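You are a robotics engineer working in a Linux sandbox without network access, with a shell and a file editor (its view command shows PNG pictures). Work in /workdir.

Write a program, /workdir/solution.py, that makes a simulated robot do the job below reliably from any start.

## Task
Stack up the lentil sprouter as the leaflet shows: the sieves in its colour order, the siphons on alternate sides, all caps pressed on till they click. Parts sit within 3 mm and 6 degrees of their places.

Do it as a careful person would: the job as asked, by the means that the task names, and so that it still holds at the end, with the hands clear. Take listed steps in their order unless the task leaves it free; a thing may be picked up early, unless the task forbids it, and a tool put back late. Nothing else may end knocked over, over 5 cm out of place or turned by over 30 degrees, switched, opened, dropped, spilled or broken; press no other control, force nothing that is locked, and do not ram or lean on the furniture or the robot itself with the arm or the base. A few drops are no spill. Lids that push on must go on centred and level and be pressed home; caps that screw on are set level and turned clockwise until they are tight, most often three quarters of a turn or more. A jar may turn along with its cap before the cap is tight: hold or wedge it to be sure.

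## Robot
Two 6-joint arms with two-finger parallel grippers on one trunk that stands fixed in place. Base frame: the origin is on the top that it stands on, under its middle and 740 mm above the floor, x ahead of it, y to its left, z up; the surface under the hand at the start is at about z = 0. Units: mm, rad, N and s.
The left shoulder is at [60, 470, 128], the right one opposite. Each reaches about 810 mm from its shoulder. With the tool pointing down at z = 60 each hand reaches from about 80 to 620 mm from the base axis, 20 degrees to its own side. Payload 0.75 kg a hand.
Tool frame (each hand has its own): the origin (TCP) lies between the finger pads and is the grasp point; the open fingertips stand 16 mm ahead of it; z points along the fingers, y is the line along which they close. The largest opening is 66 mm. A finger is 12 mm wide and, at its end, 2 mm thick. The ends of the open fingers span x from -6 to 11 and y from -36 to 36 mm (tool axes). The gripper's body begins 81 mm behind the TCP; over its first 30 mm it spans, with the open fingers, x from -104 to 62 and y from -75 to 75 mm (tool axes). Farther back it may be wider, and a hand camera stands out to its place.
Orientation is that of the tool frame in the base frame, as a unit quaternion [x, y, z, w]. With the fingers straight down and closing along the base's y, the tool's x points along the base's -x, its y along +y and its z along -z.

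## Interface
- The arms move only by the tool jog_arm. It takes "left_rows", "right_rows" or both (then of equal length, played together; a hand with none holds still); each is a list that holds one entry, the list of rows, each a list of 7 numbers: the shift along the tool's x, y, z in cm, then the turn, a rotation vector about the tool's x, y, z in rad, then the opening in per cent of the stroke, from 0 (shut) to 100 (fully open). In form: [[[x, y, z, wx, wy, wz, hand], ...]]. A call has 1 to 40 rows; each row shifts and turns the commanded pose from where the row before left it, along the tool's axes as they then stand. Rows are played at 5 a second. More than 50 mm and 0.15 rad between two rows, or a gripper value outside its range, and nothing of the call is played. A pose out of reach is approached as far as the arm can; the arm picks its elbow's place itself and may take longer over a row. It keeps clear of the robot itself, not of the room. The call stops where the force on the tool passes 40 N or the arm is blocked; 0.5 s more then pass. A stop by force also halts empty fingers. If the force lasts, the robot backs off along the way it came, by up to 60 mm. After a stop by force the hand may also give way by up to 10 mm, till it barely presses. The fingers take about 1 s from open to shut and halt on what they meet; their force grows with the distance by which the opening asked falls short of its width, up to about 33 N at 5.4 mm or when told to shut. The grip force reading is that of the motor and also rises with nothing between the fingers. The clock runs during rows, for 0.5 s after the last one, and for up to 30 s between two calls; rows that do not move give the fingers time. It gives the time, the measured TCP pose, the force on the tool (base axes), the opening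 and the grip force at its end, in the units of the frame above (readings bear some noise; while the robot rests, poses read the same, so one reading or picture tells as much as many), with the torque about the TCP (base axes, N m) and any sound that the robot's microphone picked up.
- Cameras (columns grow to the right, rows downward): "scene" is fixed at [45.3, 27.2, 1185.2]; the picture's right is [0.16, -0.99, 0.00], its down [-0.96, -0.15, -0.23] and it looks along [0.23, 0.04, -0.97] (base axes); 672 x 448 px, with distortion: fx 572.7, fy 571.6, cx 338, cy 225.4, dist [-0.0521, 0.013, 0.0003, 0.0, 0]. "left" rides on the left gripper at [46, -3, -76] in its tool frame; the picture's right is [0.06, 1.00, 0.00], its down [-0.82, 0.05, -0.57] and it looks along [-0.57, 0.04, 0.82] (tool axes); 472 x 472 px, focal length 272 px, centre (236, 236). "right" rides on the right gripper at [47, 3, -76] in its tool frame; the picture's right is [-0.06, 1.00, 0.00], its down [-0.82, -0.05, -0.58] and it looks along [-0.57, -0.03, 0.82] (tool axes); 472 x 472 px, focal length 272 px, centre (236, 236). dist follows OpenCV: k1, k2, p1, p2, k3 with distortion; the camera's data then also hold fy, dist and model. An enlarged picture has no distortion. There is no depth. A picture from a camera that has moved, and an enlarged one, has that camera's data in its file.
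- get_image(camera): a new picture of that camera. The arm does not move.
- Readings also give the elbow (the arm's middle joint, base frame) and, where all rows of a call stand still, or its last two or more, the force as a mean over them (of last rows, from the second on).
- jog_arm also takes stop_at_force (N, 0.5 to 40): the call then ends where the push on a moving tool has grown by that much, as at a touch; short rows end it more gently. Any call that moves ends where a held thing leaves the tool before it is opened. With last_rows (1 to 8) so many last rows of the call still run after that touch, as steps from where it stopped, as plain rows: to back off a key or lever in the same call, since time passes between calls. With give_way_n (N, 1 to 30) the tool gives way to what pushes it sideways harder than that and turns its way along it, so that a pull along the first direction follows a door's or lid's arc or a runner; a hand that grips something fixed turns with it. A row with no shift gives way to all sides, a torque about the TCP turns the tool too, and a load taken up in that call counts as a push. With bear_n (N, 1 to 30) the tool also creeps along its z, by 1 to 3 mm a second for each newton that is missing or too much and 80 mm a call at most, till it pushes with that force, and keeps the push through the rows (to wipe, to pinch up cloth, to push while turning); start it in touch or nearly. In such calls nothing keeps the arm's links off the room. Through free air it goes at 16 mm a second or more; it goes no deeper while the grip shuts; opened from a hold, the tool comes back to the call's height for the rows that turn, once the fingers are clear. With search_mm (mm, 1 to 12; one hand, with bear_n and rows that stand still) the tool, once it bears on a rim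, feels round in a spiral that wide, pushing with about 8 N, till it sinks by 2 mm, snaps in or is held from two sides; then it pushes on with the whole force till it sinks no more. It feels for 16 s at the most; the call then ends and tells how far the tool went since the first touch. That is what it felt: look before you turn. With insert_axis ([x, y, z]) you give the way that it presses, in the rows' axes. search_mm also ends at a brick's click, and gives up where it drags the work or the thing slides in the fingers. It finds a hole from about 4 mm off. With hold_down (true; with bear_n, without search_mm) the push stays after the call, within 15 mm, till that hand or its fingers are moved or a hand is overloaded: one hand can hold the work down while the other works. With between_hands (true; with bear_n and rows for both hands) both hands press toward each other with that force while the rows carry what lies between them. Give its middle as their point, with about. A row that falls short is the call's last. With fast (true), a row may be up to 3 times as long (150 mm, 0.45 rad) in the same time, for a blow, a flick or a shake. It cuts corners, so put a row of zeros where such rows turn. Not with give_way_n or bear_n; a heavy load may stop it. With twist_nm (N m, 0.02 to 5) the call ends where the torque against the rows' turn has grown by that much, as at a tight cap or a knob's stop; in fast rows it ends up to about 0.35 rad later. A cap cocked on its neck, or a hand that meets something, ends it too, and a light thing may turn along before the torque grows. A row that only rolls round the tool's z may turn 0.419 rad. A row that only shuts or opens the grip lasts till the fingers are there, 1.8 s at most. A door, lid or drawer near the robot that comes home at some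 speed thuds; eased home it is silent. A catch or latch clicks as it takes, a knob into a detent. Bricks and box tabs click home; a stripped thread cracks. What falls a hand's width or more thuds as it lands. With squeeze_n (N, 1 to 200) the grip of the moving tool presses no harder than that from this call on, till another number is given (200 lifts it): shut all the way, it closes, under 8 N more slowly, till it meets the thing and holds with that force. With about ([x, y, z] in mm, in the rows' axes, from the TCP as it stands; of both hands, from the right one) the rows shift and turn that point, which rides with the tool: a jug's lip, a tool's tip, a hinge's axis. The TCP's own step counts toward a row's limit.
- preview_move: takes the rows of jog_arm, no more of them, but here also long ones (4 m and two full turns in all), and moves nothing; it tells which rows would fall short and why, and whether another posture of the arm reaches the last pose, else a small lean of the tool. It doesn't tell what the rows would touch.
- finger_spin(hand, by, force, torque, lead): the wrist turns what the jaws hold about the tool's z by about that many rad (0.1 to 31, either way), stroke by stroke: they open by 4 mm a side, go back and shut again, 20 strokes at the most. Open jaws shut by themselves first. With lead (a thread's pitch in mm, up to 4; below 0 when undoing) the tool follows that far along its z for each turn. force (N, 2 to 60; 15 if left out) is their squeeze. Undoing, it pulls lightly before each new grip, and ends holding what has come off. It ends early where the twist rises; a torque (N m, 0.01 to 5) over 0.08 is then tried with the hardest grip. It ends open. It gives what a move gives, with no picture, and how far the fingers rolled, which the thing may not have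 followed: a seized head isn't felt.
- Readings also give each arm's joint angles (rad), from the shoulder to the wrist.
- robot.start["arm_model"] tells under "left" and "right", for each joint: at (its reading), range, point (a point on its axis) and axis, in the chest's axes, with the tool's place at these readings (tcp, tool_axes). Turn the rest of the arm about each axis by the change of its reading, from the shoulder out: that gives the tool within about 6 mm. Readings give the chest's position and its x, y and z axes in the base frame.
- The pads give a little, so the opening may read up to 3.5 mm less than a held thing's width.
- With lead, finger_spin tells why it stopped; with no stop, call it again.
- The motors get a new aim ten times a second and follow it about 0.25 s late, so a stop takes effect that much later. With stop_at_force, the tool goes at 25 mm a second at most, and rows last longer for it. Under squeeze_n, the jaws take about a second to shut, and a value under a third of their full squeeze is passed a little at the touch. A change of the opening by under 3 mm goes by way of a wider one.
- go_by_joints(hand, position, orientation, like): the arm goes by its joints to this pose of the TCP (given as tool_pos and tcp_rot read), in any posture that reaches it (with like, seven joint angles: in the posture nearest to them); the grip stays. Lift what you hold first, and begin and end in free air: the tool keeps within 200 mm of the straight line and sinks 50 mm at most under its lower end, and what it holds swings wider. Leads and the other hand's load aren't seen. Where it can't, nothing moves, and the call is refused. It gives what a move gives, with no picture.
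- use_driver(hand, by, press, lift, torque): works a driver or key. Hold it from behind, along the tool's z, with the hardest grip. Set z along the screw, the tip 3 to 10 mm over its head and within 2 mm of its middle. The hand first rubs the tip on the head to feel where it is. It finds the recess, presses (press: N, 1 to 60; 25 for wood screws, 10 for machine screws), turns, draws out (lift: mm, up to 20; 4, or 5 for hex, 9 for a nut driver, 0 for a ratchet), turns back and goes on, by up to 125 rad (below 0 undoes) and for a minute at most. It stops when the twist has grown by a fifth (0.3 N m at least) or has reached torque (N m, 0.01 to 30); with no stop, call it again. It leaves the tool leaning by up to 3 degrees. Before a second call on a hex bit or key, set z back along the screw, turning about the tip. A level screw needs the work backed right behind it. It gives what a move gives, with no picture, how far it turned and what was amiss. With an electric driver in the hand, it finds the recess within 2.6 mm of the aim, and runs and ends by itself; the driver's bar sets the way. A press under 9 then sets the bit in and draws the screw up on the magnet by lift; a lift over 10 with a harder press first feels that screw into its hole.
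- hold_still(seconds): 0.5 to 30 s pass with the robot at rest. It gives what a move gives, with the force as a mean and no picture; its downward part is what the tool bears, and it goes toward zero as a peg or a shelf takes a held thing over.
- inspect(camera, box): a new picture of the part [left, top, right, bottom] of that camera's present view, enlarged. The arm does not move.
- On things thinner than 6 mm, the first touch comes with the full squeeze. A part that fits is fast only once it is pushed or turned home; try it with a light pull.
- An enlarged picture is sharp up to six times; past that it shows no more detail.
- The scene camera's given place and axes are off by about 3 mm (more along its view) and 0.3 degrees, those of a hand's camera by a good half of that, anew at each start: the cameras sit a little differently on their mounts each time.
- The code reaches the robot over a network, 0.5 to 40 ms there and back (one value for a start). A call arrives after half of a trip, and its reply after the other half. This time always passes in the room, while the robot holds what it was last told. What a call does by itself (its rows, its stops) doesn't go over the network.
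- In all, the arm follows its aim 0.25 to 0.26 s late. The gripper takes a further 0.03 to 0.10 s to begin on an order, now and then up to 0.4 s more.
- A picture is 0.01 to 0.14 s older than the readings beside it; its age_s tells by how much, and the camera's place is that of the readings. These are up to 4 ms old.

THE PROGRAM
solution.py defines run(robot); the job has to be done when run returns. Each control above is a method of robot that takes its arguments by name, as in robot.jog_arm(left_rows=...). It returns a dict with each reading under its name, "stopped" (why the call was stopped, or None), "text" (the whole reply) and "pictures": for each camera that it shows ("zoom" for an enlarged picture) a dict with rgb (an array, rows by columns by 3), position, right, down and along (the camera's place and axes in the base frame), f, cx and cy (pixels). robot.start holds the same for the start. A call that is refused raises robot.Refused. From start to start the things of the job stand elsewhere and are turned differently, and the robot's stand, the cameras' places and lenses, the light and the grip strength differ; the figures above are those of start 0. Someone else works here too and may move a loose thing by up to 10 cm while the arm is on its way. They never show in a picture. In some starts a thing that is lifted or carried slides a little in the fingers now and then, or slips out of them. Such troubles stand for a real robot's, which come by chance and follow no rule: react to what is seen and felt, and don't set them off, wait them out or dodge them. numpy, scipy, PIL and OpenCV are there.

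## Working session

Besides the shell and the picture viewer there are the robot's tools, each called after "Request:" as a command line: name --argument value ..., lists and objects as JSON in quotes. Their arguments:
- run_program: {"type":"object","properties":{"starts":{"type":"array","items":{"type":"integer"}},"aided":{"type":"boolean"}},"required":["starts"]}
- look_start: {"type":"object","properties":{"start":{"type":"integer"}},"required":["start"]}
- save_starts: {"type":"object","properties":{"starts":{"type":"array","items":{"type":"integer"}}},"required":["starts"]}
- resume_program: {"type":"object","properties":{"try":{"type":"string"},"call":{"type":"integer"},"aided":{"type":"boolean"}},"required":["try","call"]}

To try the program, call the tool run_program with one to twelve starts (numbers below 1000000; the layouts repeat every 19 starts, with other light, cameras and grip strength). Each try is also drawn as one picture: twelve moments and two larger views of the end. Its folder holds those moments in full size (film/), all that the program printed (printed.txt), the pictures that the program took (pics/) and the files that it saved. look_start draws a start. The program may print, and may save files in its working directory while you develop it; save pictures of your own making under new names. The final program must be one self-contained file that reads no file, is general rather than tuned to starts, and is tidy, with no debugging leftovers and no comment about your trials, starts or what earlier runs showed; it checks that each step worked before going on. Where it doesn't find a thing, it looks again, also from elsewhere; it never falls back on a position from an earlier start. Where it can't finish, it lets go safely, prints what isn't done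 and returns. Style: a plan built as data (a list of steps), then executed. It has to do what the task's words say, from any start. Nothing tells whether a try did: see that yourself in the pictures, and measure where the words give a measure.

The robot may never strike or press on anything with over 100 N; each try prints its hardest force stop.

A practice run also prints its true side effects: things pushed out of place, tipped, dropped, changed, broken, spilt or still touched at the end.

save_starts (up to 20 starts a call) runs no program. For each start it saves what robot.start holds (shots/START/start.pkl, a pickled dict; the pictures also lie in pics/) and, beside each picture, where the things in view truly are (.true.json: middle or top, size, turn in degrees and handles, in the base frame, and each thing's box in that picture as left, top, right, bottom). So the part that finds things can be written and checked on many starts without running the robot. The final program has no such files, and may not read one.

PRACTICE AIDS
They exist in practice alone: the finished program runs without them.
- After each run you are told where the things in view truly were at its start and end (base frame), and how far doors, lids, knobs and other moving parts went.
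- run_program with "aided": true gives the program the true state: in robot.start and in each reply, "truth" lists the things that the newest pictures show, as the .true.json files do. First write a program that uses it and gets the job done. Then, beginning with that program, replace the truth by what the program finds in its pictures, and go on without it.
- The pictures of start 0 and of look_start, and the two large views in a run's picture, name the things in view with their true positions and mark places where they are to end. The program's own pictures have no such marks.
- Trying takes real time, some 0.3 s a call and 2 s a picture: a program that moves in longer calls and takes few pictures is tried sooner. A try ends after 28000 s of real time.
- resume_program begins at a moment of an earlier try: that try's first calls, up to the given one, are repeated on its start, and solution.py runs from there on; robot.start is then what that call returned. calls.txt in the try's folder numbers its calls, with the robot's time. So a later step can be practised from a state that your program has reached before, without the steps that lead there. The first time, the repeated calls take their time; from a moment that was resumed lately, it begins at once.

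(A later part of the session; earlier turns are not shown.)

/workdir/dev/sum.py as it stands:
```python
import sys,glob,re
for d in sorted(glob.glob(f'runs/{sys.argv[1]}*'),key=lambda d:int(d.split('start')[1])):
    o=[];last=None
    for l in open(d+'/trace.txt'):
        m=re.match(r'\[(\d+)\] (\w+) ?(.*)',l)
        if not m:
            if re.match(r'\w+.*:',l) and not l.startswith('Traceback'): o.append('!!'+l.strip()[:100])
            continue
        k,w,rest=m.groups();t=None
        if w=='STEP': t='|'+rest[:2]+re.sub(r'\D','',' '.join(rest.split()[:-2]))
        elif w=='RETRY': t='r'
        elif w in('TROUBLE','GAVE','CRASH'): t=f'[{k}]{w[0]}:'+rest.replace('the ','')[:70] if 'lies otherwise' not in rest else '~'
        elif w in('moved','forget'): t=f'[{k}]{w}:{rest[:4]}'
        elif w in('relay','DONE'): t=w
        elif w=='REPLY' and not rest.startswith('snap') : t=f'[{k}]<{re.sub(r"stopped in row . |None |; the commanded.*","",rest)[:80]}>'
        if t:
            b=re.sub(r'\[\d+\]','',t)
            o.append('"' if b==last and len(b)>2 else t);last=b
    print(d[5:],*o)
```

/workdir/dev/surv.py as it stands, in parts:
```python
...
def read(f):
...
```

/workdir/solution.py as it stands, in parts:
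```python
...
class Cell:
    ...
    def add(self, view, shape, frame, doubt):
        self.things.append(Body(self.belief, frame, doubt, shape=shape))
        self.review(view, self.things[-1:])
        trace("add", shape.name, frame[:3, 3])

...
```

Request:
run_program --starts '[152,128,341,158,343,344,345,346]' --aided true

```text
start 152: the program ran to its end; ended at 1160 s after 575 calls; force stops 0; side effects: none; picture: runs/055_start152/film.png
truly, at the start (base frame, mm): 
truly, at the end (base frame, mm): drip pan middle [393.0, 70.0, 20.0], turned -90.0 degrees; sprouting tray middle [393.0, 70.0, 86.0], turned 90.0 degrees; green seed sieve middle [393.0, 87.0, 49.0], turned -90.0 degrees; sprouting tray middle [393.0, 70.0, 185.0], turned -90.0 degrees; orange seed sieve middle [392.0, 52.0, 82.0], turned -90.0 degrees; sprouting tray middle [393.0, 70.0, 152.0], turned 90.0 degrees; blue seed sieve middle [392.0, 88.0, 115.0], turned 90.0 degrees; sprouting tray middle [392.0, 70.0, 119.0], turned -90.0 degrees; yellow seed sieve middle [393.0, 52.0, 148.0], turned -90.0 degrees; sprouting tray middle [393.0, 70.0, 53.0], turned -90.0 degrees; purple seed sieve middle [392.0, 87.0, 181.0], turned 90.0 degrees; sprouter lid middle [393.0, 69.0, 213.0], turned -90.0 degrees; watering funnel middle [394.0, 105.0, 229.0], turned 123.0 degrees; siphon cap middle [393.0, 28.0, 116.0], turned -176.0 degrees; siphon cap middle [393.0, 28.0, 182.0], turned -24.0 degrees; siphon cap middle [393.0, 28.0, 50.0], turned 93.0 degrees

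start 128: the program ran to its end; ended at 1220 s after 598 calls; force stops 0; side effects: none; picture: runs/055_start128/film.png
truly, at the start (base frame, mm): 
truly, at the end (base frame, mm): drip pan middle [393.0, 0.0, 20.0], turned -90.0 degrees; sprouting tray middle [393.0, 0.0, 86.0], turned 90.0 degrees; green seed sieve middle [392.0, 18.0, 49.0], turned -90.0 degrees; sprouting tray middle [394.0, 0.0, 185.0], turned -90.0 degrees; orange seed sieve middle [391.0, -18.0, 82.0], turned -90.0 degrees; sprouting tray middle [393.0, 0.0, 53.0], turned -90.0 degrees; blue seed sieve middle [393.0, 19.0, 115.0], turned -91.0 degrees; sprouting tray middle [394.0, 0.0, 152.0], turned 90.0 degrees; yellow seed sieve middle [393.0, -19.0, 148.0], turned -90.0 degrees; sprouting tray middle [393.0, 0.0, 119.0], turned -90.0 degrees; purple seed sieve middle [394.0, 18.0, 181.0], turned 90.0 degrees; sprouter lid middle [394.0, 0.0, 213.0], turned -90.0 degrees; watering funnel middle [394.0, 37.0, 229.0], turned -130.0 degrees; siphon cap middle [393.0, -42.0, 50.0], turned -156.0 degrees; siphon cap middle [393.0, -42.0, 116.0], turned 152.0 degrees; siphon cap middle [394.0, -42.0, 182.0], turned -132.0 degrees

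start 341: the program ran to its end; ended at 1144 s after 567 calls; force stops 0; side effects: none; picture: runs/055_start341/film.png
truly, at the start (base frame, mm): drip pan middle [393.0, -1.0, 20.0], turned -90.0 degrees; sprouting tray middle [133.0, -72.0, 20.0], turned 145.0 degrees; green seed sieve middle [243.0, 392.0, 9.0], turned -4.0 degrees; sprouting tray middle [255.0, -294.0, 20.0], turned 155.0 degrees; orange seed sieve middle [279.0, 98.0, 9.0], turned -140.0 degrees; sprouting tray middle [398.0, -203.0, 20.0], turned -91.0 degrees; blue seed sieve middle [442.0, 484.0, 9.0], turned -92.0 degrees; sprouting tray middle [348.0, -458.0, 20.0], turned -159.0 degrees; yellow seed sieve middle [475.0, 138.0, 9.0], turned -86.0 degrees; sprouting tray middle [512.0, -231.0, 20.0], turned -100.0 degrees; purple seed sieve middle [335.0, 263.0, 9.0], turned -83.0 degrees; sprouter lid middle [631.0, -380.0, 15.0], turned 116.0 degrees; watering funnel middle [281.0, -72.0, 21.0], turned -96.0 degrees; siphon cap middle [109.0, 284.0, 9.0], turned -83.0 degrees; siphon cap middle [143.0, 49.0, 9.0], turned -3.0 degrees; siphon cap middle [179.0, 200.0, 9.0], turned -66.0 degrees
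truly, at the end (base frame, mm): drip pan middle [393.0, -1.0, 20.0], turned -90.0 degrees; sprouting tray middle [394.0, 0.0, 53.0], turned -90.0 degrees; green seed sieve middle [395.0, 19.0, 49.0], turned 90.0 degrees; sprouting tray middle [394.0, 0.0, 152.0], turned 90.0 degrees; orange seed sieve middle [393.0, -18.0, 82.0], turned -90.0 degrees; sprouting tray middle [395.0, 0.0, 119.0], turned -90.0 degrees; blue seed sieve middle [394.0, 18.0, 115.0], turned 90.0 degrees; sprouting tray middle [394.0, 1.0, 86.0], turned 90.0 degrees; yellow seed sieve middle [394.0, -17.0, 148.0], turned -90.0 degrees; sprouting tray middle [394.0, 0.0, 185.0], turned -90.0 degrees; purple seed sieve middle [394.0, 18.0, 181.0], turned 89.0 degrees; sprouter lid middle [394.0, 0.0, 213.0], turned -90.0 degrees; watering funnel middle [394.0, 36.0, 229.0], turned -55.0 degrees; vent cap middle [394.0, -40.0, 218.0], turned -97.0 degrees

start 158: the program ran to its end; ended at 1158 s after 559 calls; force stops 0; side effects: none; picture: runs/055_start158/film.png
truly, at the start (base frame, mm): 
truly, at the end (base frame, mm): drip pan middle [393.0, 70.0, 20.0], turned -90.0 degrees; sprouting tray middle [393.0, 69.0, 86.0], turned 90.0 degrees; green seed sieve middle [394.0, 87.0, 49.0], turned -89.0 degrees; sprouting tray middle [394.0, 70.0, 152.0], turned 90.0 degrees; orange seed sieve middle [392.0, 53.0, 82.0], turned -90.0 degrees; sprouting tray middle [394.0, 71.0, 185.0], turned -90.0 degrees; blue seed sieve middle [393.0, 87.0, 115.0], turned 90.0 degrees; sprouting tray middle [394.0, 70.0, 119.0], turned -90.0 degrees; yellow seed sieve middle [395.0, 54.0, 148.0], turned -90.0 degrees; sprouting tray middle [394.0, 70.0, 53.0], turned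 -90.0 degrees; purple seed sieve middle [394.0, 88.0, 181.0], turned 89.0 degrees; sprouter lid middle [393.0, 71.0, 213.0], turned -90.0 degrees; watering funnel middle [394.0, 106.0, 229.0], turned 93.0 degrees; siphon cap middle [394.0, 29.0, 182.0], turned -130.0 degrees; siphon cap middle [394.0, 28.0, 116.0], turned 6.0 degrees; siphon cap middle [394.0, 28.0, 50.0], turned -57.0 degrees

start 343: the program ran to its end; ended at 1097 s after 544 calls; force stops 0; side effects: none; picture: runs/055_start343/film.png
truly, at the start (base frame, mm): drip pan middle [358.0, 35.0, 20.0], turned -90.0 degrees; sprouting tray middle [151.0, -112.0, 20.0], turned -78.0 degrees; green seed sieve middle [420.0, 303.0, 9.0], turned -113.0 degrees; sprouting tray middle [185.0, -270.0, 20.0], turned -139.0 degrees; orange seed sieve middle [289.0, 187.0, 9.0], turned -100.0 degrees; sprouting tray middle [376.0, -138.0, 20.0], turned -87.0 degrees; blue seed sieve middle [474.0, 495.0, 9.0], turned -27.0 degrees; sprouting tray middle [358.0, -310.0, 20.0], turned -93.0 degrees; yellow seed sieve middle [445.0, 163.0, 9.0], turned -109.0 degrees; sprouting tray middle [520.0, -161.0, 20.0], turned -92.0 degrees; purple seed sieve middle [337.0, 334.0, 9.0], turned -108.0 degrees; sprouter lid middle [497.0, -348.0, 15.0], turned -69.0 degrees; watering funnel middle [207.0, 13.0, 21.0], turned -85.0 degrees; siphon cap middle [168.0, 190.0, 9.0], turned 43.0 degrees; siphon cap middle [208.0, 153.0, 9.0], turned -81.0 degrees; siphon cap middle [236.0, 367.0, 9.0], turned -61.0 degrees
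truly, at the end (base frame, mm): drip pan middle [358.0, 34.0, 20.0], turned -90.0 degrees; sprouting tray middle [359.0, 33.0, 185.0], turned -89.0 degrees; green seed sieve middle [358.0, 52.0, 49.0], turned -90.0 degrees; sprouting tray middle [359.0, 34.0, 86.0], turned 90.0 degrees; orange seed sieve middle [359.0, 15.0, 82.0], turned -90.0 degrees; sprouting tray middle [358.0, 34.0, 53.0], turned -90.0 degrees; blue seed sieve middle [359.0, 51.0, 115.0], turned -90.0 degrees; sprouting tray middle [359.0, 33.0, 152.0], turned 91.0 degrees; yellow seed sieve middle [360.0, 15.0, 148.0], turned -90.0 degrees; sprouting tray middle [359.0, 34.0, 119.0], turned -90.0 degrees; purple seed sieve middle [359.0, 50.0, 181.0], turned 91.0 degrees; sprouter lid middle [359.0, 33.0, 213.0], turned -89.0 degrees; watering funnel middle [358.0, 69.0, 229.0], turned -24.0 degrees; siphon cap middle [358.0, -8.0, 50.0], turned 90.0 degrees; siphon cap middle [360.0, -9.0, 182.0], turned -31.0 degrees; siphon cap middle [359.0, -8.0, 116.0], turned 82.0 degrees

start 344: the program ran to its end; ended at 1083 s after 537 calls; force stops 0; side effects: none; picture: runs/055_start344/film.png
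truly, at the start (base frame, mm): drip pan middle [393.0, -1.0, 20.0], turned -90.0 degrees; sprouting tray middle [123.0, -83.0, 20.0], turned 76.0 degrees; green seed sieve middle [442.0, 249.0, 9.0], turned -83.0 degrees; sprouting tray middle [185.0, -263.0, 20.0], turned -50.0 degrees; orange seed sieve middle [320.0, 172.0, 9.0], turned -95.0 degrees; sprouting tray middle [414.0, -179.0, 20.0], turned -84.0 degrees; blue seed sieve middle [147.0, 240.0, 9.0], turned 1.0 degrees; sprouting tray middle [426.0, -343.0, 20.0], turned -112.0 degrees; yellow seed sieve middle [474.0, 141.0, 9.0], turned -91.0 degrees; sprouting tray middle [578.0, -276.0, 20.0], turned -75.0 degrees; purple seed sieve middle [326.0, 299.0, 9.0], turned -94.0 degrees; sprouter lid middle [522.0, -439.0, 15.0], turned 59.0 degrees; watering funnel middle [229.0, -10.0, 21.0], turned -71.0 degrees; siphon cap middle [310.0, -134.0, 9.0], turned -52.0 degrees; siphon cap middle [331.0, -101.0, 9.0], turned 162.0 degrees; siphon cap middle [261.0, -138.0, 9.0], turned 136.0 degrees
truly, at the end (base frame, mm): drip pan middle [393.0, -1.0, 20.0], turned -90.0 degrees; sprouting tray middle [394.0, -1.0, 119.0], turned -90.0 degrees; green seed sieve middle [393.0, 17.0, 49.0], turned -90.0 degrees; sprouting tray middle [394.0, -1.0, 86.0], turned 90.0 degrees; orange seed sieve middle [393.0, -18.0, 82.0], turned -91.0 degrees; sprouting tray middle [393.0, -1.0, 53.0], turned -90.0 degrees; blue seed sieve middle [394.0, 16.0, 115.0], turned -90.0 degrees; sprouting tray middle [393.0, -1.0, 152.0], turned 90.0 degrees; yellow seed sieve middle [394.0, -19.0, 148.0], turned -89.0 degrees; sprouting tray middle [393.0, -1.0, 185.0], turned -90.0 degrees; purple seed sieve middle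 [393.0, 16.0, 181.0], turned 90.0 degrees; sprouter lid middle [393.0, -1.0, 213.0], turned -90.0 degrees; watering funnel middle [393.0, 36.0, 229.0], turned -98.0 degrees; siphon cap middle [393.0, -43.0, 50.0], turned -165.0 degrees; siphon cap middle [394.0, -43.0, 116.0], turned 146.0 degrees; siphon cap middle [393.0, -43.0, 182.0], turned -51.0 degrees

start 345: the program ran to its end; ended at 1090 s after 534 calls; force stops 0; side effects: none; picture: runs/055_start345/film.png
truly, at the start (base frame, mm): drip pan middle [393.0, 70.0, 20.0], turned -90.0 degrees; sprouting tray middle [268.0, -121.0, 20.0], turned -82.0 degrees; green seed sieve middle [455.0, 306.0, 9.0], turned -97.0 degrees; sprouting tray middle [212.0, -312.0, 20.0], turned -7.0 degrees; orange seed sieve middle [324.0, 192.0, 9.0], turned -117.0 degrees; sprouting tray middle [412.0, -105.0, 20.0], turned -82.0 degrees; blue seed sieve middle [395.0, 474.0, 9.0], turned -143.0 degrees; sprouting tray middle [427.0, -283.0, 20.0], turned -71.0 degrees; yellow seed sieve middle [341.0, 353.0, 9.0], turned 43.0 degrees; sprouting tray middle [542.0, -106.0, 20.0], turned -87.0 degrees; purple seed sieve middle [174.0, 221.0, 9.0], turned 126.0 degrees; sprouter lid middle [545.0, -233.0, 15.0], turned -81.0 degrees; watering funnel middle [238.0, 19.0, 21.0], turned -121.0 degrees; siphon cap middle [226.0, 292.0, 9.0], turned -67.0 degrees; siphon cap middle [363.0, 593.0, 9.0], turned -101.0 degrees; siphon cap middle [244.0, 512.0, 9.0], turned 53.0 degrees
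truly, at the end (base frame, mm): drip pan middle [393.0, 70.0, 20.0], turned -90.0 degrees; sprouting tray middle [394.0, 70.0, 185.0], turned -89.0 degrees; green seed sieve middle [394.0, 87.0, 49.0], turned -90.0 degrees; sprouting tray middle [394.0, 70.0, 152.0], turned 90.0 degrees; orange seed sieve middle [394.0, 52.0, 82.0], turned -90.0 degrees; sprouting tray middle [394.0, 70.0, 53.0], turned -90.0 degrees; blue seed sieve middle [394.0, 87.0, 115.0], turned -90.0 degrees; sprouting tray middle [394.0, 70.0, 86.0], turned 90.0 degrees; yellow seed sieve middle [394.0, 52.0, 148.0], turned -90.0 degrees; sprouting tray middle [394.0, 70.0, 119.0], turned -90.0 degrees; purple seed sieve middle [394.0, 87.0, 181.0], turned -89.0 degrees; sprouter lid middle [394.0, 70.0, 213.0], turned -89.0 degrees; watering funnel middle [394.0, 105.0, 229.0], turned 112.0 degrees; siphon cap middle [394.0, 28.0, 50.0], turned 62.0 degrees; siphon cap middle [394.0, 28.0, 182.0], turned 49.0 degrees; siphon cap middle [394.0, 28.0, 116.0], turned 124.0 degrees

start 346: the program ran to its end; ended at 1151 s after 573 calls; force stops 0; side effects: none; picture: runs/055_start346/film.png
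truly, at the start (base frame, mm): drip pan middle [393.0, 70.0, 20.0], turned -90.0 degrees; sprouting tray middle [295.0, -144.0, 20.0], turned -97.0 degrees; green seed sieve middle [454.0, 348.0, 9.0], turned -103.0 degrees; sprouting tray middle [123.0, -269.0, 20.0], turned 167.0 degrees; orange seed sieve middle [176.0, 120.0, 9.0], turned 39.0 degrees; sprouting tray middle [419.0, -122.0, 20.0], turned -99.0 degrees; blue seed sieve middle [494.0, 536.0, 9.0], turned -77.0 degrees; sprouting tray middle [355.0, -293.0, 20.0], turned -118.0 degrees; yellow seed sieve middle [473.0, 220.0, 9.0], turned -90.0 degrees; sprouting tray middle [514.0, -110.0, 20.0], turned -93.0 degrees; purple seed sieve middle [219.0, 473.0, 9.0], turned -166.0 degrees; sprouter lid middle [553.0, -338.0, 15.0], turned 117.0 degrees; watering funnel middle [249.0, 26.0, 21.0], turned -71.0 degrees; siphon cap middle [215.0, 186.0, 9.0], turned -73.0 degrees; siphon cap middle [281.0, 146.0, 9.0], turned 155.0 degrees; siphon cap middle [339.0, -48.0, 9.0], turned 122.0 degrees
truly, at the end (base frame, mm): drip pan middle [393.0, 70.0, 20.0], turned -90.0 degrees; sprouting tray middle [394.0, 70.0, 152.0], turned 90.0 degrees; green seed sieve middle [393.0, 88.0, 49.0], turned -90.0 degrees; sprouting tray middle [393.0, 70.0, 185.0], turned -89.0 degrees; orange seed sieve middle [394.0, 53.0, 82.0], turned 90.0 degrees; sprouting tray middle [394.0, 69.0, 119.0], turned -90.0 degrees; blue seed sieve middle [394.0, 87.0, 115.0], turned -90.0 degrees; sprouting tray middle [394.0, 70.0, 86.0], turned 90.0 degrees; yellow seed sieve middle [393.0, 52.0, 148.0], turned -90.0 degrees; sprouting tray middle [394.0, 70.0, 53.0], turned -90.0 degrees; purple seed sieve middle [393.0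, 88.0, 181.0], turned -89.0 degrees; sprouter lid middle [394.0, 70.0, 213.0], turned -89.0 degrees; watering funnel middle [394.0, 106.0, 229.0], turned 62.0 degrees; siphon cap middle [394.0, 112.0, 83.0], turned -156.0 degrees; siphon cap middle [393.0, 112.0, 149.0], turned 0.0 degrees; vent cap middle [394.0, 30.0, 218.0], turned -67.0 degrees
```

```bash
cd /workdir && python3 dev/sum.py 055 | tail -80
```

```text
055_start128 |tr1 |gr ~ |si1 [88]forget:siph [88]T:siphon cap is not where it was seen |tr2 |or [166]moved:oran r |si2 [198]moved:tray |tr3 |bl |si3 |tr4 |ye [328]moved:yell |si4 relay |tr5 |pu |si5 |li [473]forget:lid  [473]T:lid slipped out of fingers |fu |ve relay DONE
055_start152 |tr1 |gr |si1 |tr2 [111]forget:tray [111]T:tray is not where it was seen |or ~ |si2 [181]moved:siph |tr3 |bl ~ |si3 |tr4 |ye ~ [328]moved:yell |si4 |tr5 ~ relay |pu ~ |si5 |li r |fu [530]moved:funn |ve DONE
055_start158 |tr1 |gr ~ |si1 |tr2 |or ~ |si2 |tr3 |bl |si3 |tr4 [295]moved:tray |ye |si4 |tr5 |pu |si5 |li relay [473]moved:lid  |fu |ve DONE
055_start341 |tr1 |gr ~ |si1 |tr2 |or [153]moved:tray |si2 |tr3 |bl ~ |si3 |tr4 |ye ~ |si4 relay |tr5 |pu ~ |si5 |li |fu |ve DONE
055_start343 |tr1 |gr |si1 |tr2 [132]moved:tray |or |si2 |tr3 |bl ~ |si3 |tr4 |ye |si4 |tr5 |pu |si5 |li |fu |ve DONE
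055_start344 |tr1 |gr ~ |si1 |tr2 [119]moved:tray |or |si2 |tr3 |bl |si3 |tr4 |ye ~ |si4 |tr5 |pu |si5 |li |fu |ve relay DONE
055_start345 |tr1 |gr |si1 |tr2 |or |si2 |tr3 |bl |si3 |tr4 |ye |si4 |tr5 |pu ~ [393]moved:purp r [407]moved:purp |si5 |li |fu |ve DONE
055_start346 |tr1 |gr |si1 |tr2 |or |si2 |tr3 |bl ~ |si3 [294]moved:siph |tr4 |ye ~ |si4 |tr5 |pu |si5 |li |fu |ve DONE
```

```bash
cd /workdir && cat dev/final.py && python3 dev/final.py && wc -l solution.py && grep -n -i "trace\|show(\|truth\|open(\|imwrite" solution.py
```

```text
import glob,re
s=''.join(open(f).read() for f in sorted(glob.glob('/workdir/src/*.py')))
s=re.sub(r'^ *(trace|show)\(.*\n','',s,flags=re.M).rstrip()+'\n'
s=s.replace('        reply = arm.play([arm.told','        arm.play([arm.told')
s=s.replace("        support = check_hold(self.arm, view).support\n        return support","        return check_hold(self.arm, view).support")
s=s.replace("found = self.cell.measure(view, thing, 0.7)","self.cell.measure(view, thing, 0.7)")
open('/workdir/solution.py','w').write(s)
print(len(s.splitlines()),'lines; long:',[(i+1,len(l)) for i,l in enumerate(s.splitlines()) if len(l)>110])
2204 lines; long: []
2204 solution.py
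```

```bash
cd /workdir && python3 -m pyflakes solution.py 2>&1 | head; python3 - <<'E'
import ast,sys
src=open('solution.py').read()
t=ast.parse(src)
# unused local variables & unused top-level names
for fn in ast.walk(t):
    if isinstance(fn,(ast.FunctionDef,)):
        st=set();ld=set()
        for n in ast.walk(fn):
            if isinstance(n,ast.Name):
                (st if isinstance(n.ctx,ast.Store) else ld).add(n.id)
        args={a.arg for a in fn.args.args}-{'self'}
        u=(st|args)-ld-{'_'}
        if u: print(fn.name,fn.lineno,u)
import re
names=[]
for n in t.body:
    if isinstance(n,ast.Assign):
        for x in ast.walk(n):
            if isinstance(x,ast.Name) and isinstance(x.ctx,ast.Store): names.append(x.id)
for n in ast.walk(t):
    if isinstance(n,(ast.FunctionDef,ast.ClassDef)): names.append(n.name)
for nm in names:
    if len(re.findall(r'\b'+re.escape(nm)+r'\b',src))<2 and not nm.startswith('__'): print('unused',nm)
E
cp -r src dev/src_056; cp solution.py dev/solution_056.py; grep -n "def gauge_lean" -A22 solution.py; grep -n "    def look(" -A14 solution.py
```

```text
python3.13: No module named pyflakes
1971:    def gauge_lean(self):
1972-        """Sees from high above, as far as the arms allow, how the stack stands on its pan."""
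1973-        if self.base is not self.pan:
1974-            view = self.cell.zoom((self.base.place + self.pan.place + UP * RIM) / 2, 2)
1975-            for thing in (self.base, self.pan):
1976-                if self.cell.share_in_sight(view, thing) > 0.3:
1977-                    self.cell.measure(view, thing, 0.7)
1978-
1979-    def change_lookout(self):
1980-        self.lookouts.reverse()
1981-        return look_from(self.arm.other, self.lookouts[-1])
1982-
1983-    def look(self, view):
1984-        """Measures the part in free air, and its carrier; tells how well the part matches."""
1985-        self.check_base(view, PUSHED / 16)
1986-        return check_hold(self.arm, view).support
1987-
1988-    def look_in_touch(self):
1989-        """Measures the part while it may be pushed askew in the fingers."""
1990-        self.cell.belief.loosen([self.thing], play_between_pads(self.thing, 0.7, 2 * DEG))
1991-        look_at_load(self.arm, self.base if self.step.lead_in else None)
1992-        check_hold(self.arm, self.cell.view_from(self.arm.other))
1993-
1983:    def look(self, view):
1984-        """Measures the part in free air, and its carrier; tells how well the part matches."""
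1985-        self.check_base(view, PUSHED / 16)
1986-        return check_hold(self.arm, view).support
1987-
1988-    def look_in_touch(self):
1989-        """Measures the part while it may be pushed askew in the fingers."""
1990-        self.cell.belief.loosen([self.thing], play_between_pads(self.thing, 0.7, 2 * DEG))
1991-        look_at_load(self.arm, self.base if self.step.lead_in else None)
1992-        check_hold(self.arm, self.cell.view_from(self.arm.other))
1993-
1994-    def bring(self):
1995-        arm, step = self.arm, self.step
1996-        if arm.side * (arm.frame[1, 3] - self.base.place[1]) < -40:
1997-            go_home(arm)
```

Request:
run_program --starts '[160,161,162,163,164,165,166,167,168,169,170,171]'

```text
start 160: the program ran to its end; ended at 1125 s after 531 calls; force stops 0; side effects: none; picture: runs/056_start160/film.png
truly, at the start (base frame, mm): drip pan middle [393.0, 70.0, 20.0], turned -90.0 degrees; sprouting tray middle [276.0, -103.0, 20.0], turned -115.0 degrees; green seed sieve middle [425.0, 466.0, 9.0], turned -129.0 degrees; sprouting tray middle [173.0, -279.0, 20.0], turned 142.0 degrees; orange seed sieve middle [280.0, 226.0, 9.0], turned -90.0 degrees; sprouting tray middle [410.0, -107.0, 20.0], turned -101.0 degrees; blue seed sieve middle [249.0, 462.0, 9.0], turned 35.0 degrees; sprouting tray middle [387.0, -299.0, 20.0], turned -100.0 degrees; yellow seed sieve middle [479.0, 240.0, 9.0], turned -87.0 degrees; sprouting tray middle [498.0, -170.0, 20.0], turned -113.0 degrees; purple seed sieve middle [365.0, 326.0, 9.0], turned 132.0 degrees; sprouter lid middle [579.0, -343.0, 15.0], turned -92.0 degrees; watering funnel middle [238.0, 54.0, 21.0], turned -108.0 degrees; siphon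 cap middle [148.0, 19.0, 9.0], turned -88.0 degrees; siphon cap middle [211.0, 149.0, 9.0], turned -86.0 degrees; siphon cap middle [467.0, 373.0, 9.0], turned -10.0 degrees
truly, at the end (base frame, mm): drip pan middle [393.0, 70.0, 20.0], turned -90.0 degrees; sprouting tray middle [393.0, 69.0, 152.0], turned 91.0 degrees; green seed sieve middle [393.0, 88.0, 49.0], turned -90.0 degrees; sprouting tray middle [393.0, 70.0, 185.0], turned -89.0 degrees; orange seed sieve middle [394.0, 52.0, 82.0], turned 91.0 degrees; sprouting tray middle [393.0, 70.0, 119.0], turned -89.0 degrees; blue seed sieve middle [393.0, 88.0, 115.0], turned 90.0 degrees; sprouting tray middle [394.0, 70.0, 86.0], turned 91.0 degrees; yellow seed sieve middle [394.0, 52.0, 148.0], turned -89.0 degrees; sprouting tray middle [393.0, 70.0, 53.0], turned -90.0 degrees; purple seed sieve middle [393.0, 86.0, 181.0], turned -89.0 degrees; sprouter lid middle [393.0, 70.0, 213.0], turned -89.0 degrees; watering funnel middle [392.0, 106.0, 229.0], turned -7.0 degrees; siphon cap middle [394.0, 28.0, 50.0], turned 64.0 degrees; siphon cap middle [394.0, 28.0, 116.0], turned 41.0 degrees; siphon cap middle [394.0, 28.0, 182.0], turned -85.0 degrees
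The sprouter is stacked up.

start 161: the program ran to its end; ended at 1064 s after 526 calls; force stops 0; side effects: none; picture: runs/056_start161/film.png
truly, at the start (base frame, mm): drip pan middle [370.0, 30.0, 20.0], turned -74.0 degrees; sprouting tray middle [154.0, -146.0, 20.0], turned -74.0 degrees; green seed sieve middle [447.0, 237.0, 9.0], turned -88.0 degrees; sprouting tray middle [275.0, -356.0, 20.0], turned -61.0 degrees; orange seed sieve middle [240.0, 136.0, 9.0], turned 64.0 degrees; sprouting tray middle [366.0, -179.0, 20.0], turned -60.0 degrees; blue seed sieve middle [397.0, 444.0, 9.0], turned -82.0 degrees; sprouting tray middle [449.0, -349.0, 20.0], turned -99.0 degrees; yellow seed sieve middle [473.0, 149.0, 9.0], turned -90.0 degrees; sprouting tray middle [492.0, -145.0, 20.0], turned -75.0 degrees; purple seed sieve middle [315.0, 262.0, 9.0], turned -90.0 degrees; sprouter lid middle [604.0, -421.0, 15.0], turned 124.0 degrees; watering funnel middle [249.0, -10.0, 21.0], turned -93.0 degrees; siphon cap middle [162.0, 10.0, 9.0], turned 29.0 degrees; siphon cap middle [134.0, 283.0, 9.0], turned -56.0 degrees; siphon cap middle [170.0, 183.0, 9.0], turned 138.0 degrees
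truly, at the end (base frame, mm): drip pan middle [370.0, 29.0, 20.0], turned -74.0 degrees; sprouting tray middle [370.0, 29.0, 86.0], turned 106.0 degrees; green seed sieve middle [365.0, 45.0, 49.0], turned -74.0 degrees; sprouting tray middle [370.0, 30.0, 152.0], turned 106.0 degrees; orange seed sieve middle [375.0, 13.0, 82.0], turned 106.0 degrees; sprouting tray middle [370.0, 29.0, 119.0], turned -74.0 degrees; blue seed sieve middle [365.0, 46.0, 115.0], turned 106.0 degrees; sprouting tray middle [370.0, 30.0, 185.0], turned -74.0 degrees; yellow seed sieve middle [375.0, 14.0, 148.0], turned -74.0 degrees; sprouting tray middle [370.0, 29.0, 53.0], turned -74.0 degrees; purple seed sieve middle [366.0, 47.0, 181.0], turned 106.0 degrees; sprouter lid middle [370.0, 30.0, 213.0], turned -74.0 degrees; watering funnel middle [360.0, 64.0, 229.0], turned -42.0 degrees; siphon cap middle [382.0, -11.0, 50.0], turned 15.0 degrees; siphon cap middle [382.0, -10.0, 182.0], turned 115.0 degrees; siphon cap middle [382.0, -11.0, 116.0], turned 32.0 degrees
The sprouter is stacked up.

start 162: the program ran to its end; ended at 1108 s after 525 calls; force stops 0; side effects: none; picture: runs/056_start162/film.png
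truly, at the start (base frame, mm): drip pan middle [393.0, 70.0, 20.0], turned -90.0 degrees; sprouting tray middle [124.0, -102.0, 20.0], turned -51.0 degrees; green seed sieve middle [137.0, 208.0, 9.0], turned -104.0 degrees; sprouting tray middle [233.0, -304.0, 20.0], turned 41.0 degrees; orange seed sieve middle [302.0, 214.0, 9.0], turned -100.0 degrees; sprouting tray middle [395.0, -150.0, 20.0], turned -86.0 degrees; blue seed sieve middle [417.0, 447.0, 9.0], turned -135.0 degrees; sprouting tray middle [411.0, -408.0, 20.0], turned -154.0 degrees; yellow seed sieve middle [468.0, 267.0, 9.0], turned -75.0 degrees; sprouting tray middle [600.0, -153.0, 20.0], turned -47.0 degrees; purple seed sieve middle [211.0, 408.0, 9.0], turned -8.0 degrees; sprouter lid middle [560.0, -268.0, 15.0], turned 142.0 degrees; watering funnel middle [243.0, -13.0, 21.0], turned -104.0 degrees; siphon cap middle [361.0, 282.0, 9.0], turned 61.0 degrees; siphon cap middle [308.0, -35.0, 9.0], turned -99.0 degrees; siphon cap middle [200.0, 33.0, 9.0], turned -146.0 degrees
truly, at the end (base frame, mm): drip pan middle [393.0, 70.0, 20.0], turned -90.0 degrees; sprouting tray middle [393.0, 70.0, 152.0], turned 89.0 degrees; green seed sieve middle [393.0, 88.0, 49.0], turned -90.0 degrees; sprouting tray middle [393.0, 70.0, 185.0], turned -91.0 degrees; orange seed sieve middle [392.0, 51.0, 82.0], turned -90.0 degrees; sprouting tray middle [393.0, 70.0, 86.0], turned 90.0 degrees; blue seed sieve middle [393.0, 87.0, 115.0], turned 89.0 degrees; sprouting tray middle [393.0, 70.0, 53.0], turned -90.0 degrees; yellow seed sieve middle [393.0, 52.0, 148.0], turned -90.0 degrees; sprouting tray middle [393.0, 70.0, 119.0], turned -91.0 degrees; purple seed sieve middle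 [393.0, 87.0, 181.0], turned 89.0 degrees; sprouter lid middle [393.0, 70.0, 213.0], turned -91.0 degrees; watering funnel middle [393.0, 107.0, 229.0], turned -28.0 degrees; vent cap middle [392.0, 30.0, 218.0], turned -97.0 degrees
The sprouter is stacked up.

start 163: the program ran to its end; ended at 1154 s after 556 calls; force stops 0; side effects: none; picture: runs/056_start163/film.png
truly, at the start (base frame, mm): 
truly, at the end (base frame, mm): drip pan middle [393.0, -1.0, 20.0], turned -90.0 degrees; sprouting tray middle [393.0, 0.0, 185.0], turned -90.0 degrees; green seed sieve middle [393.0, 16.0, 49.0], turned -90.0 degrees; sprouting tray middle [394.0, -1.0, 53.0], turned -90.0 degrees; orange seed sieve middle [394.0, -19.0, 82.0], turned -90.0 degrees; sprouting tray middle [394.0, -2.0, 86.0], turned 90.0 degrees; blue seed sieve middle [394.0, 16.0, 115.0], turned -89.0 degrees; sprouting tray middle [393.0, -1.0, 152.0], turned 90.0 degrees; yellow seed sieve middle [394.0, -18.0, 148.0], turned -89.0 degrees; sprouting tray middle [394.0, -1.0, 119.0], turned -90.0 degrees; purple seed sieve middle [393.0, 18.0, 181.0], turned 90.0 degrees; sprouter lid middle [393.0, -1.0, 213.0], turned -90.0 degrees; watering funnel middle [393.0, 35.0, 229.0], turned -3.0 degrees; siphon cap middle [394.0, -43.0, 50.0], turned 126.0 degrees; siphon cap middle [393.0, 41.0, 149.0], turned 115.0 degrees; siphon cap middle [394.0, -43.0, 116.0], turned 19.0 degrees
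The sprouter is stacked up.

start 164: the program ran to its end; ended at 1068 s after 522 calls; force stops 0; side effects: none; picture: runs/056_start164/film.png
truly, at the start (base frame, mm): 
truly, at the end (base frame, mm): drip pan middle [393.0, 70.0, 20.0], turned -90.0 degrees; sprouting tray middle [394.0, 70.0, 185.0], turned -90.0 degrees; green seed sieve middle [393.0, 87.0, 49.0], turned -90.0 degrees; sprouting tray middle [394.0, 70.0, 152.0], turned 90.0 degrees; orange seed sieve middle [394.0, 52.0, 82.0], turned 89.0 degrees; sprouting tray middle [394.0, 69.0, 119.0], turned -90.0 degrees; blue seed sieve middle [393.0, 88.0, 115.0], turned 90.0 degrees; sprouting tray middle [394.0, 69.0, 86.0], turned 90.0 degrees; yellow seed sieve middle [394.0, 52.0, 148.0], turned -90.0 degrees; sprouting tray middle [394.0, 70.0, 53.0], turned -90.0 degrees; purple seed sieve middle [394.0, 87.0, 181.0], turned 90.0 degrees; sprouter lid middle [393.0, 69.0, 213.0], turned -90.0 degrees; watering funnel middle [393.0, 105.0, 229.0], turned 58.0 degrees; siphon cap middle [394.0, 28.0, 50.0], turned -103.0 degrees; siphon cap middle [394.0, 28.0, 182.0], turned 179.0 degrees; siphon cap middle [394.0, 27.0, 116.0], turned -108.0 degrees
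The sprouter is stacked up.

start 165: the program ran to its end; ended at 1174 s after 576 calls; force stops 0; side effects: none; picture: runs/056_start165/film.png
truly, at the start (base frame, mm): 
truly, at the end (base frame, mm): drip pan middle [393.0, -1.0, 20.0], turned -90.0 degrees; sprouting tray middle [394.0, 0.0, 119.0], turned -90.0 degrees; green seed sieve middle [393.0, 16.0, 49.0], turned -90.0 degrees; sprouting tray middle [394.0, 0.0, 86.0], turned 90.0 degrees; orange seed sieve middle [394.0, -18.0, 82.0], turned -90.0 degrees; sprouting tray middle [393.0, -1.0, 53.0], turned -90.0 degrees; blue seed sieve middle [394.0, 17.0, 115.0], turned 90.0 degrees; sprouting tray middle [394.0, 0.0, 152.0], turned 90.0 degrees; yellow seed sieve middle [394.0, -17.0, 148.0], turned -88.0 degrees; sprouting tray middle [394.0, 0.0, 185.0], turned -90.0 degrees; purple seed sieve middle [394.0, 18.0, 181.0], turned -90.0 degrees; sprouter lid middle [394.0, 0.0, 213.0], turned -90.0 degrees; watering funnel middle [394.0, 36.0, 229.0], turned -163.0 degrees; siphon cap middle [394.0, 42.0, 83.0], turned -4.0 degrees; siphon cap middle [394.0, 42.0, 149.0], turned -70.0 degrees; vent cap middle [393.0, -40.0, 218.0], turned 22.0 degrees
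The sprouter is stacked up.

start 166: the program ran to its end; ended at 1114 s after 562 calls; force stops 0; side effects: none; picture: runs/056_start166/film.png
truly, at the start (base frame, mm): 
truly, at the end (base frame, mm): drip pan middle [393.0, -1.0, 20.0], turned -90.0 degrees; sprouting tray middle [393.0, -1.0, 86.0], turned 90.0 degrees; green seed sieve middle [392.0, 15.0, 49.0], turned -90.0 degrees; sprouting tray middle [394.0, 0.0, 185.0], turned -91.0 degrees; orange seed sieve middle [392.0, -19.0, 82.0], turned -91.0 degrees; sprouting tray middle [393.0, -1.0, 53.0], turned -90.0 degrees; blue seed sieve middle [393.0, 16.0, 115.0], turned -90.0 degrees; sprouting tray middle [394.0, 0.0, 152.0], turned 89.0 degrees; yellow seed sieve middle [394.0, -18.0, 148.0], turned -91.0 degrees; sprouting tray middle [393.0, 0.0, 119.0], turned -90.0 degrees; purple seed sieve middle [395.0, 17.0, 181.0], turned 90.0 degrees; sprouter lid middle [394.0, -1.0, 213.0], turned -91.0 degrees; watering funnel middle [394.0, 36.0, 229.0], turned -129.0 degrees; siphon cap middle [393.0, 41.0, 83.0], turned -70.0 degrees; siphon cap middle [394.0, 42.0, 149.0], turned 26.0 degrees; vent cap middle [393.0, -41.0, 219.0], turned -17.0 degrees
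The sprouter is stacked up.

start 167: the program ran to its end; ended at 1137 s after 541 calls; force stops 0; side effects: none; picture: runs/056_start167/film.png
truly, at the start (base frame, mm): 
truly, at the end (base frame, mm): drip pan middle [393.0, 70.0, 20.0], turned -90.0 degrees; sprouting tray middle [393.0, 71.0, 185.0], turned -90.0 degrees; green seed sieve middle [393.0, 88.0, 49.0], turned -90.0 degrees; sprouting tray middle [393.0, 70.0, 152.0], turned 90.0 degrees; orange seed sieve middle [393.0, 52.0, 82.0], turned 90.0 degrees; sprouting tray middle [393.0, 70.0, 53.0], turned -90.0 degrees; blue seed sieve middle [394.0, 87.0, 115.0], turned 90.0 degrees; sprouting tray middle [393.0, 69.0, 86.0], turned 90.0 degrees; yellow seed sieve middle [393.0, 52.0, 148.0], turned -90.0 degrees; sprouting tray middle [393.0, 70.0, 119.0], turned -90.0 degrees; purple seed sieve middle [391.0, 87.0, 181.0], turned 90.0 degrees; sprouter lid middle [393.0, 71.0, 213.0], turned -90.0 degrees; watering funnel middle [393.0, 107.0, 229.0], turned 109.0 degrees; siphon cap middle [393.0, 28.0, 50.0], turned 32.0 degrees; siphon cap middle [392.0, 29.0, 182.0], turned -35.0 degrees; siphon cap middle [393.0, 28.0, 116.0], turned -131.0 degrees
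The sprouter is stacked up.

start 168: the program ran to its end; ended at 1068 s after 520 calls; force stops 0; side effects: none; picture: runs/056_start168/film.png
truly, at the start (base frame, mm): 
truly, at the end (base frame, mm): drip pan middle [393.0, -1.0, 20.0], turned -90.0 degrees; sprouting tray middle [393.0, -2.0, 86.0], turned 90.0 degrees; green seed sieve middle [393.0, 16.0, 49.0], turned -90.0 degrees; sprouting tray middle [393.0, -1.0, 185.0], turned -90.0 degrees; orange seed sieve middle [392.0, -19.0, 82.0], turned -90.0 degrees; sprouting tray middle [393.0, -1.0, 53.0], turned -90.0 degrees; blue seed sieve middle [394.0, 16.0, 115.0], turned 90.0 degrees; sprouting tray middle [394.0, -1.0, 152.0], turned 90.0 degrees; yellow seed sieve middle [392.0, -20.0, 148.0], turned -90.0 degrees; sprouting tray middle [394.0, -1.0, 119.0], turned -90.0 degrees; purple seed sieve middle [393.0, 16.0, 181.0], turned 90.0 degrees; sprouter lid middle [393.0, -1.0, 213.0], turned -91.0 degrees; watering funnel middle [394.0, 35.0, 229.0], turned -168.0 degrees; vent cap middle [393.0, -41.0, 218.0], turned 141.0 degrees
The sprouter is stacked up.

start 169: the program ran to its end; ended at 1154 s after 551 calls; force stops 0; side effects: none; picture: runs/056_start169/film.png
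truly, at the start (base frame, mm): drip pan middle [393.0, -1.0, 20.0], turned -90.0 degrees; sprouting tray middle [191.0, -268.0, 20.0], turned 29.0 degrees; green seed sieve middle [362.0, 188.0, 9.0], turned -79.0 degrees; sprouting tray middle [257.0, -418.0, 20.0], turned -54.0 degrees; orange seed sieve middle [105.0, -61.0, 9.0], turned 17.0 degrees; sprouting tray middle [322.0, -177.0, 20.0], turned -89.0 degrees; blue seed sieve middle [298.0, 447.0, 9.0], turned 125.0 degrees; sprouting tray middle [437.0, -362.0, 20.0], turned -58.0 degrees; yellow seed sieve middle [474.0, 415.0, 9.0], turned -64.0 degrees; sprouting tray middle [509.0, -211.0, 20.0], turned -94.0 degrees; purple seed sieve middle [153.0, 303.0, 9.0], turned -101.0 degrees; sprouter lid middle [605.0, -313.0, 15.0], turned 54.0 degrees; watering funnel middle [253.0, -13.0, 21.0], turned -68.0 degrees; siphon cap middle [252.0, 162.0, 9.0], turned 53.0 degrees; siphon cap middle [196.0, 150.0, 9.0], turned 153.0 degrees; siphon cap middle [136.0, 171.0, 9.0], turned -127.0 degrees
truly, at the end (base frame, mm): drip pan middle [393.0, -1.0, 20.0], turned -90.0 degrees; sprouting tray middle [394.0, -1.0, 185.0], turned -90.0 degrees; green seed sieve middle [393.0, 17.0, 49.0], turned -90.0 degrees; sprouting tray middle [394.0, -2.0, 152.0], turned 91.0 degrees; orange seed sieve middle [394.0, -19.0, 82.0], turned -91.0 degrees; sprouting tray middle [393.0, -1.0, 53.0], turned -90.0 degrees; blue seed sieve middle [394.0, 15.0, 115.0], turned -89.0 degrees; sprouting tray middle [393.0, -1.0, 86.0], turned 90.0 degrees; yellow seed sieve middle [393.0, -20.0, 148.0], turned -89.0 degrees; sprouting tray middle [393.0, -2.0, 119.0], turned -90.0 degrees; purple seed sieve middle [393.0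, 16.0, 181.0], turned 90.0 degrees; sprouter lid middle [393.0, -1.0, 213.0], turned -89.0 degrees; watering funnel middle [393.0, 35.0, 229.0], turned -1.0 degrees; siphon cap middle [394.0, -44.0, 116.0], turned -37.0 degrees; siphon cap middle [393.0, 40.0, 149.0], turned -117.0 degrees; siphon cap middle [394.0, -43.0, 182.0], turned 26.0 degrees
The sprouter is stacked up.

start 170: the program ran to its end; ended at 1150 s after 561 calls; force stops 0; side effects: none; picture: runs/056_start170/film.png
truly, at the start (base frame, mm): drip pan middle [393.0, -1.0, 20.0], turned -90.0 degrees; sprouting tray middle [133.0, -72.0, 20.0], turned 145.0 degrees; green seed sieve middle [243.0, 392.0, 9.0], turned -4.0 degrees; sprouting tray middle [255.0, -294.0, 20.0], turned 155.0 degrees; orange seed sieve middle [279.0, 98.0, 9.0], turned -140.0 degrees; sprouting tray middle [398.0, -203.0, 20.0], turned -91.0 degrees; blue seed sieve middle [442.0, 484.0, 9.0], turned -92.0 degrees; sprouting tray middle [348.0, -458.0, 20.0], turned -159.0 degrees; yellow seed sieve middle [475.0, 138.0, 9.0], turned -86.0 degrees; sprouting tray middle [512.0, -231.0, 20.0], turned -100.0 degrees; purple seed sieve middle [335.0, 263.0, 9.0], turned -83.0 degrees; sprouter lid middle [632.0, -380.0, 15.0], turned 116.0 degrees; watering funnel middle [281.0, -72.0, 21.0], turned -96.0 degrees; siphon cap middle [109.0, 284.0, 9.0], turned -83.0 degrees; siphon cap middle [143.0, 49.0, 9.0], turned -3.0 degrees; siphon cap middle [179.0, 200.0, 9.0], turned -66.0 degrees
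truly, at the end (base frame, mm): drip pan middle [393.0, 0.0, 20.0], turned -90.0 degrees; sprouting tray middle [394.0, 0.0, 53.0], turned -90.0 degrees; green seed sieve middle [394.0, 17.0, 49.0], turned 90.0 degrees; sprouting tray middle [394.0, 0.0, 152.0], turned 90.0 degrees; orange seed sieve middle [396.0, -15.0, 82.0], turned -90.0 degrees; sprouting tray middle [395.0, 1.0, 119.0], turned -90.0 degrees; blue seed sieve middle [395.0, 19.0, 115.0], turned 90.0 degrees; sprouting tray middle [394.0, 1.0, 86.0], turned 90.0 degrees; yellow seed sieve middle [395.0, -18.0, 148.0], turned -89.0 degrees; sprouting tray middle [394.0, 0.0, 185.0], turned -89.0 degrees; purple seed sieve middle [394.0, 17.0, 181.0], turned 90.0 degrees; sprouter lid middle [393.0, -1.0, 213.0], turned -89.0 degrees; watering funnel middle [393.0, 35.0, 229.0], turned -54.0 degrees; siphon cap middle [394.0, 42.0, 149.0], turned -49.0 degrees; siphon cap middle [395.0, -41.0, 116.0], turned 85.0 degrees; siphon cap middle [394.0, -42.0, 182.0], turned 61.0 degrees
The sprouter is stacked up.

start 171: the program ran to its end; ended at 1207 s after 585 calls; force stops 0; side effects: none; picture: runs/056_start171/film.png
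truly, at the start (base frame, mm): 
truly, at the end (base frame, mm): drip pan middle [394.0, 68.0, 20.0], turned -90.0 degrees; sprouting tray middle [395.0, 68.0, 86.0], turned 91.0 degrees; green seed sieve middle [394.0, 85.0, 49.0], turned -89.0 degrees; sprouting tray middle [394.0, 68.0, 53.0], turned -89.0 degrees; orange seed sieve middle [395.0, 50.0, 82.0], turned -89.0 degrees; sprouting tray middle [395.0, 68.0, 185.0], turned -89.0 degrees; blue seed sieve middle [393.0, 85.0, 115.0], turned 91.0 degrees; sprouting tray middle [395.0, 68.0, 152.0], turned 91.0 degrees; yellow seed sieve middle [395.0, 51.0, 148.0], turned -89.0 degrees; sprouting tray middle [394.0, 68.0, 119.0], turned -89.0 degrees; purple seed sieve middle [395.0, 86.0, 181.0], turned 91.0 degrees; sprouter lid middle [395.0, 68.0, 213.0], turned -89.0 degrees; watering funnel middle [393.0, 103.0, 229.0], turned 124.0 degrees; siphon cap middle [395.0, 26.0, 116.0], turned -175.0 degrees; siphon cap middle [396.0, 26.0, 182.0], turned -23.0 degrees; siphon cap middle [395.0, 26.0, 50.0], turned 95.0 degrees
The sprouter is stacked up.
```

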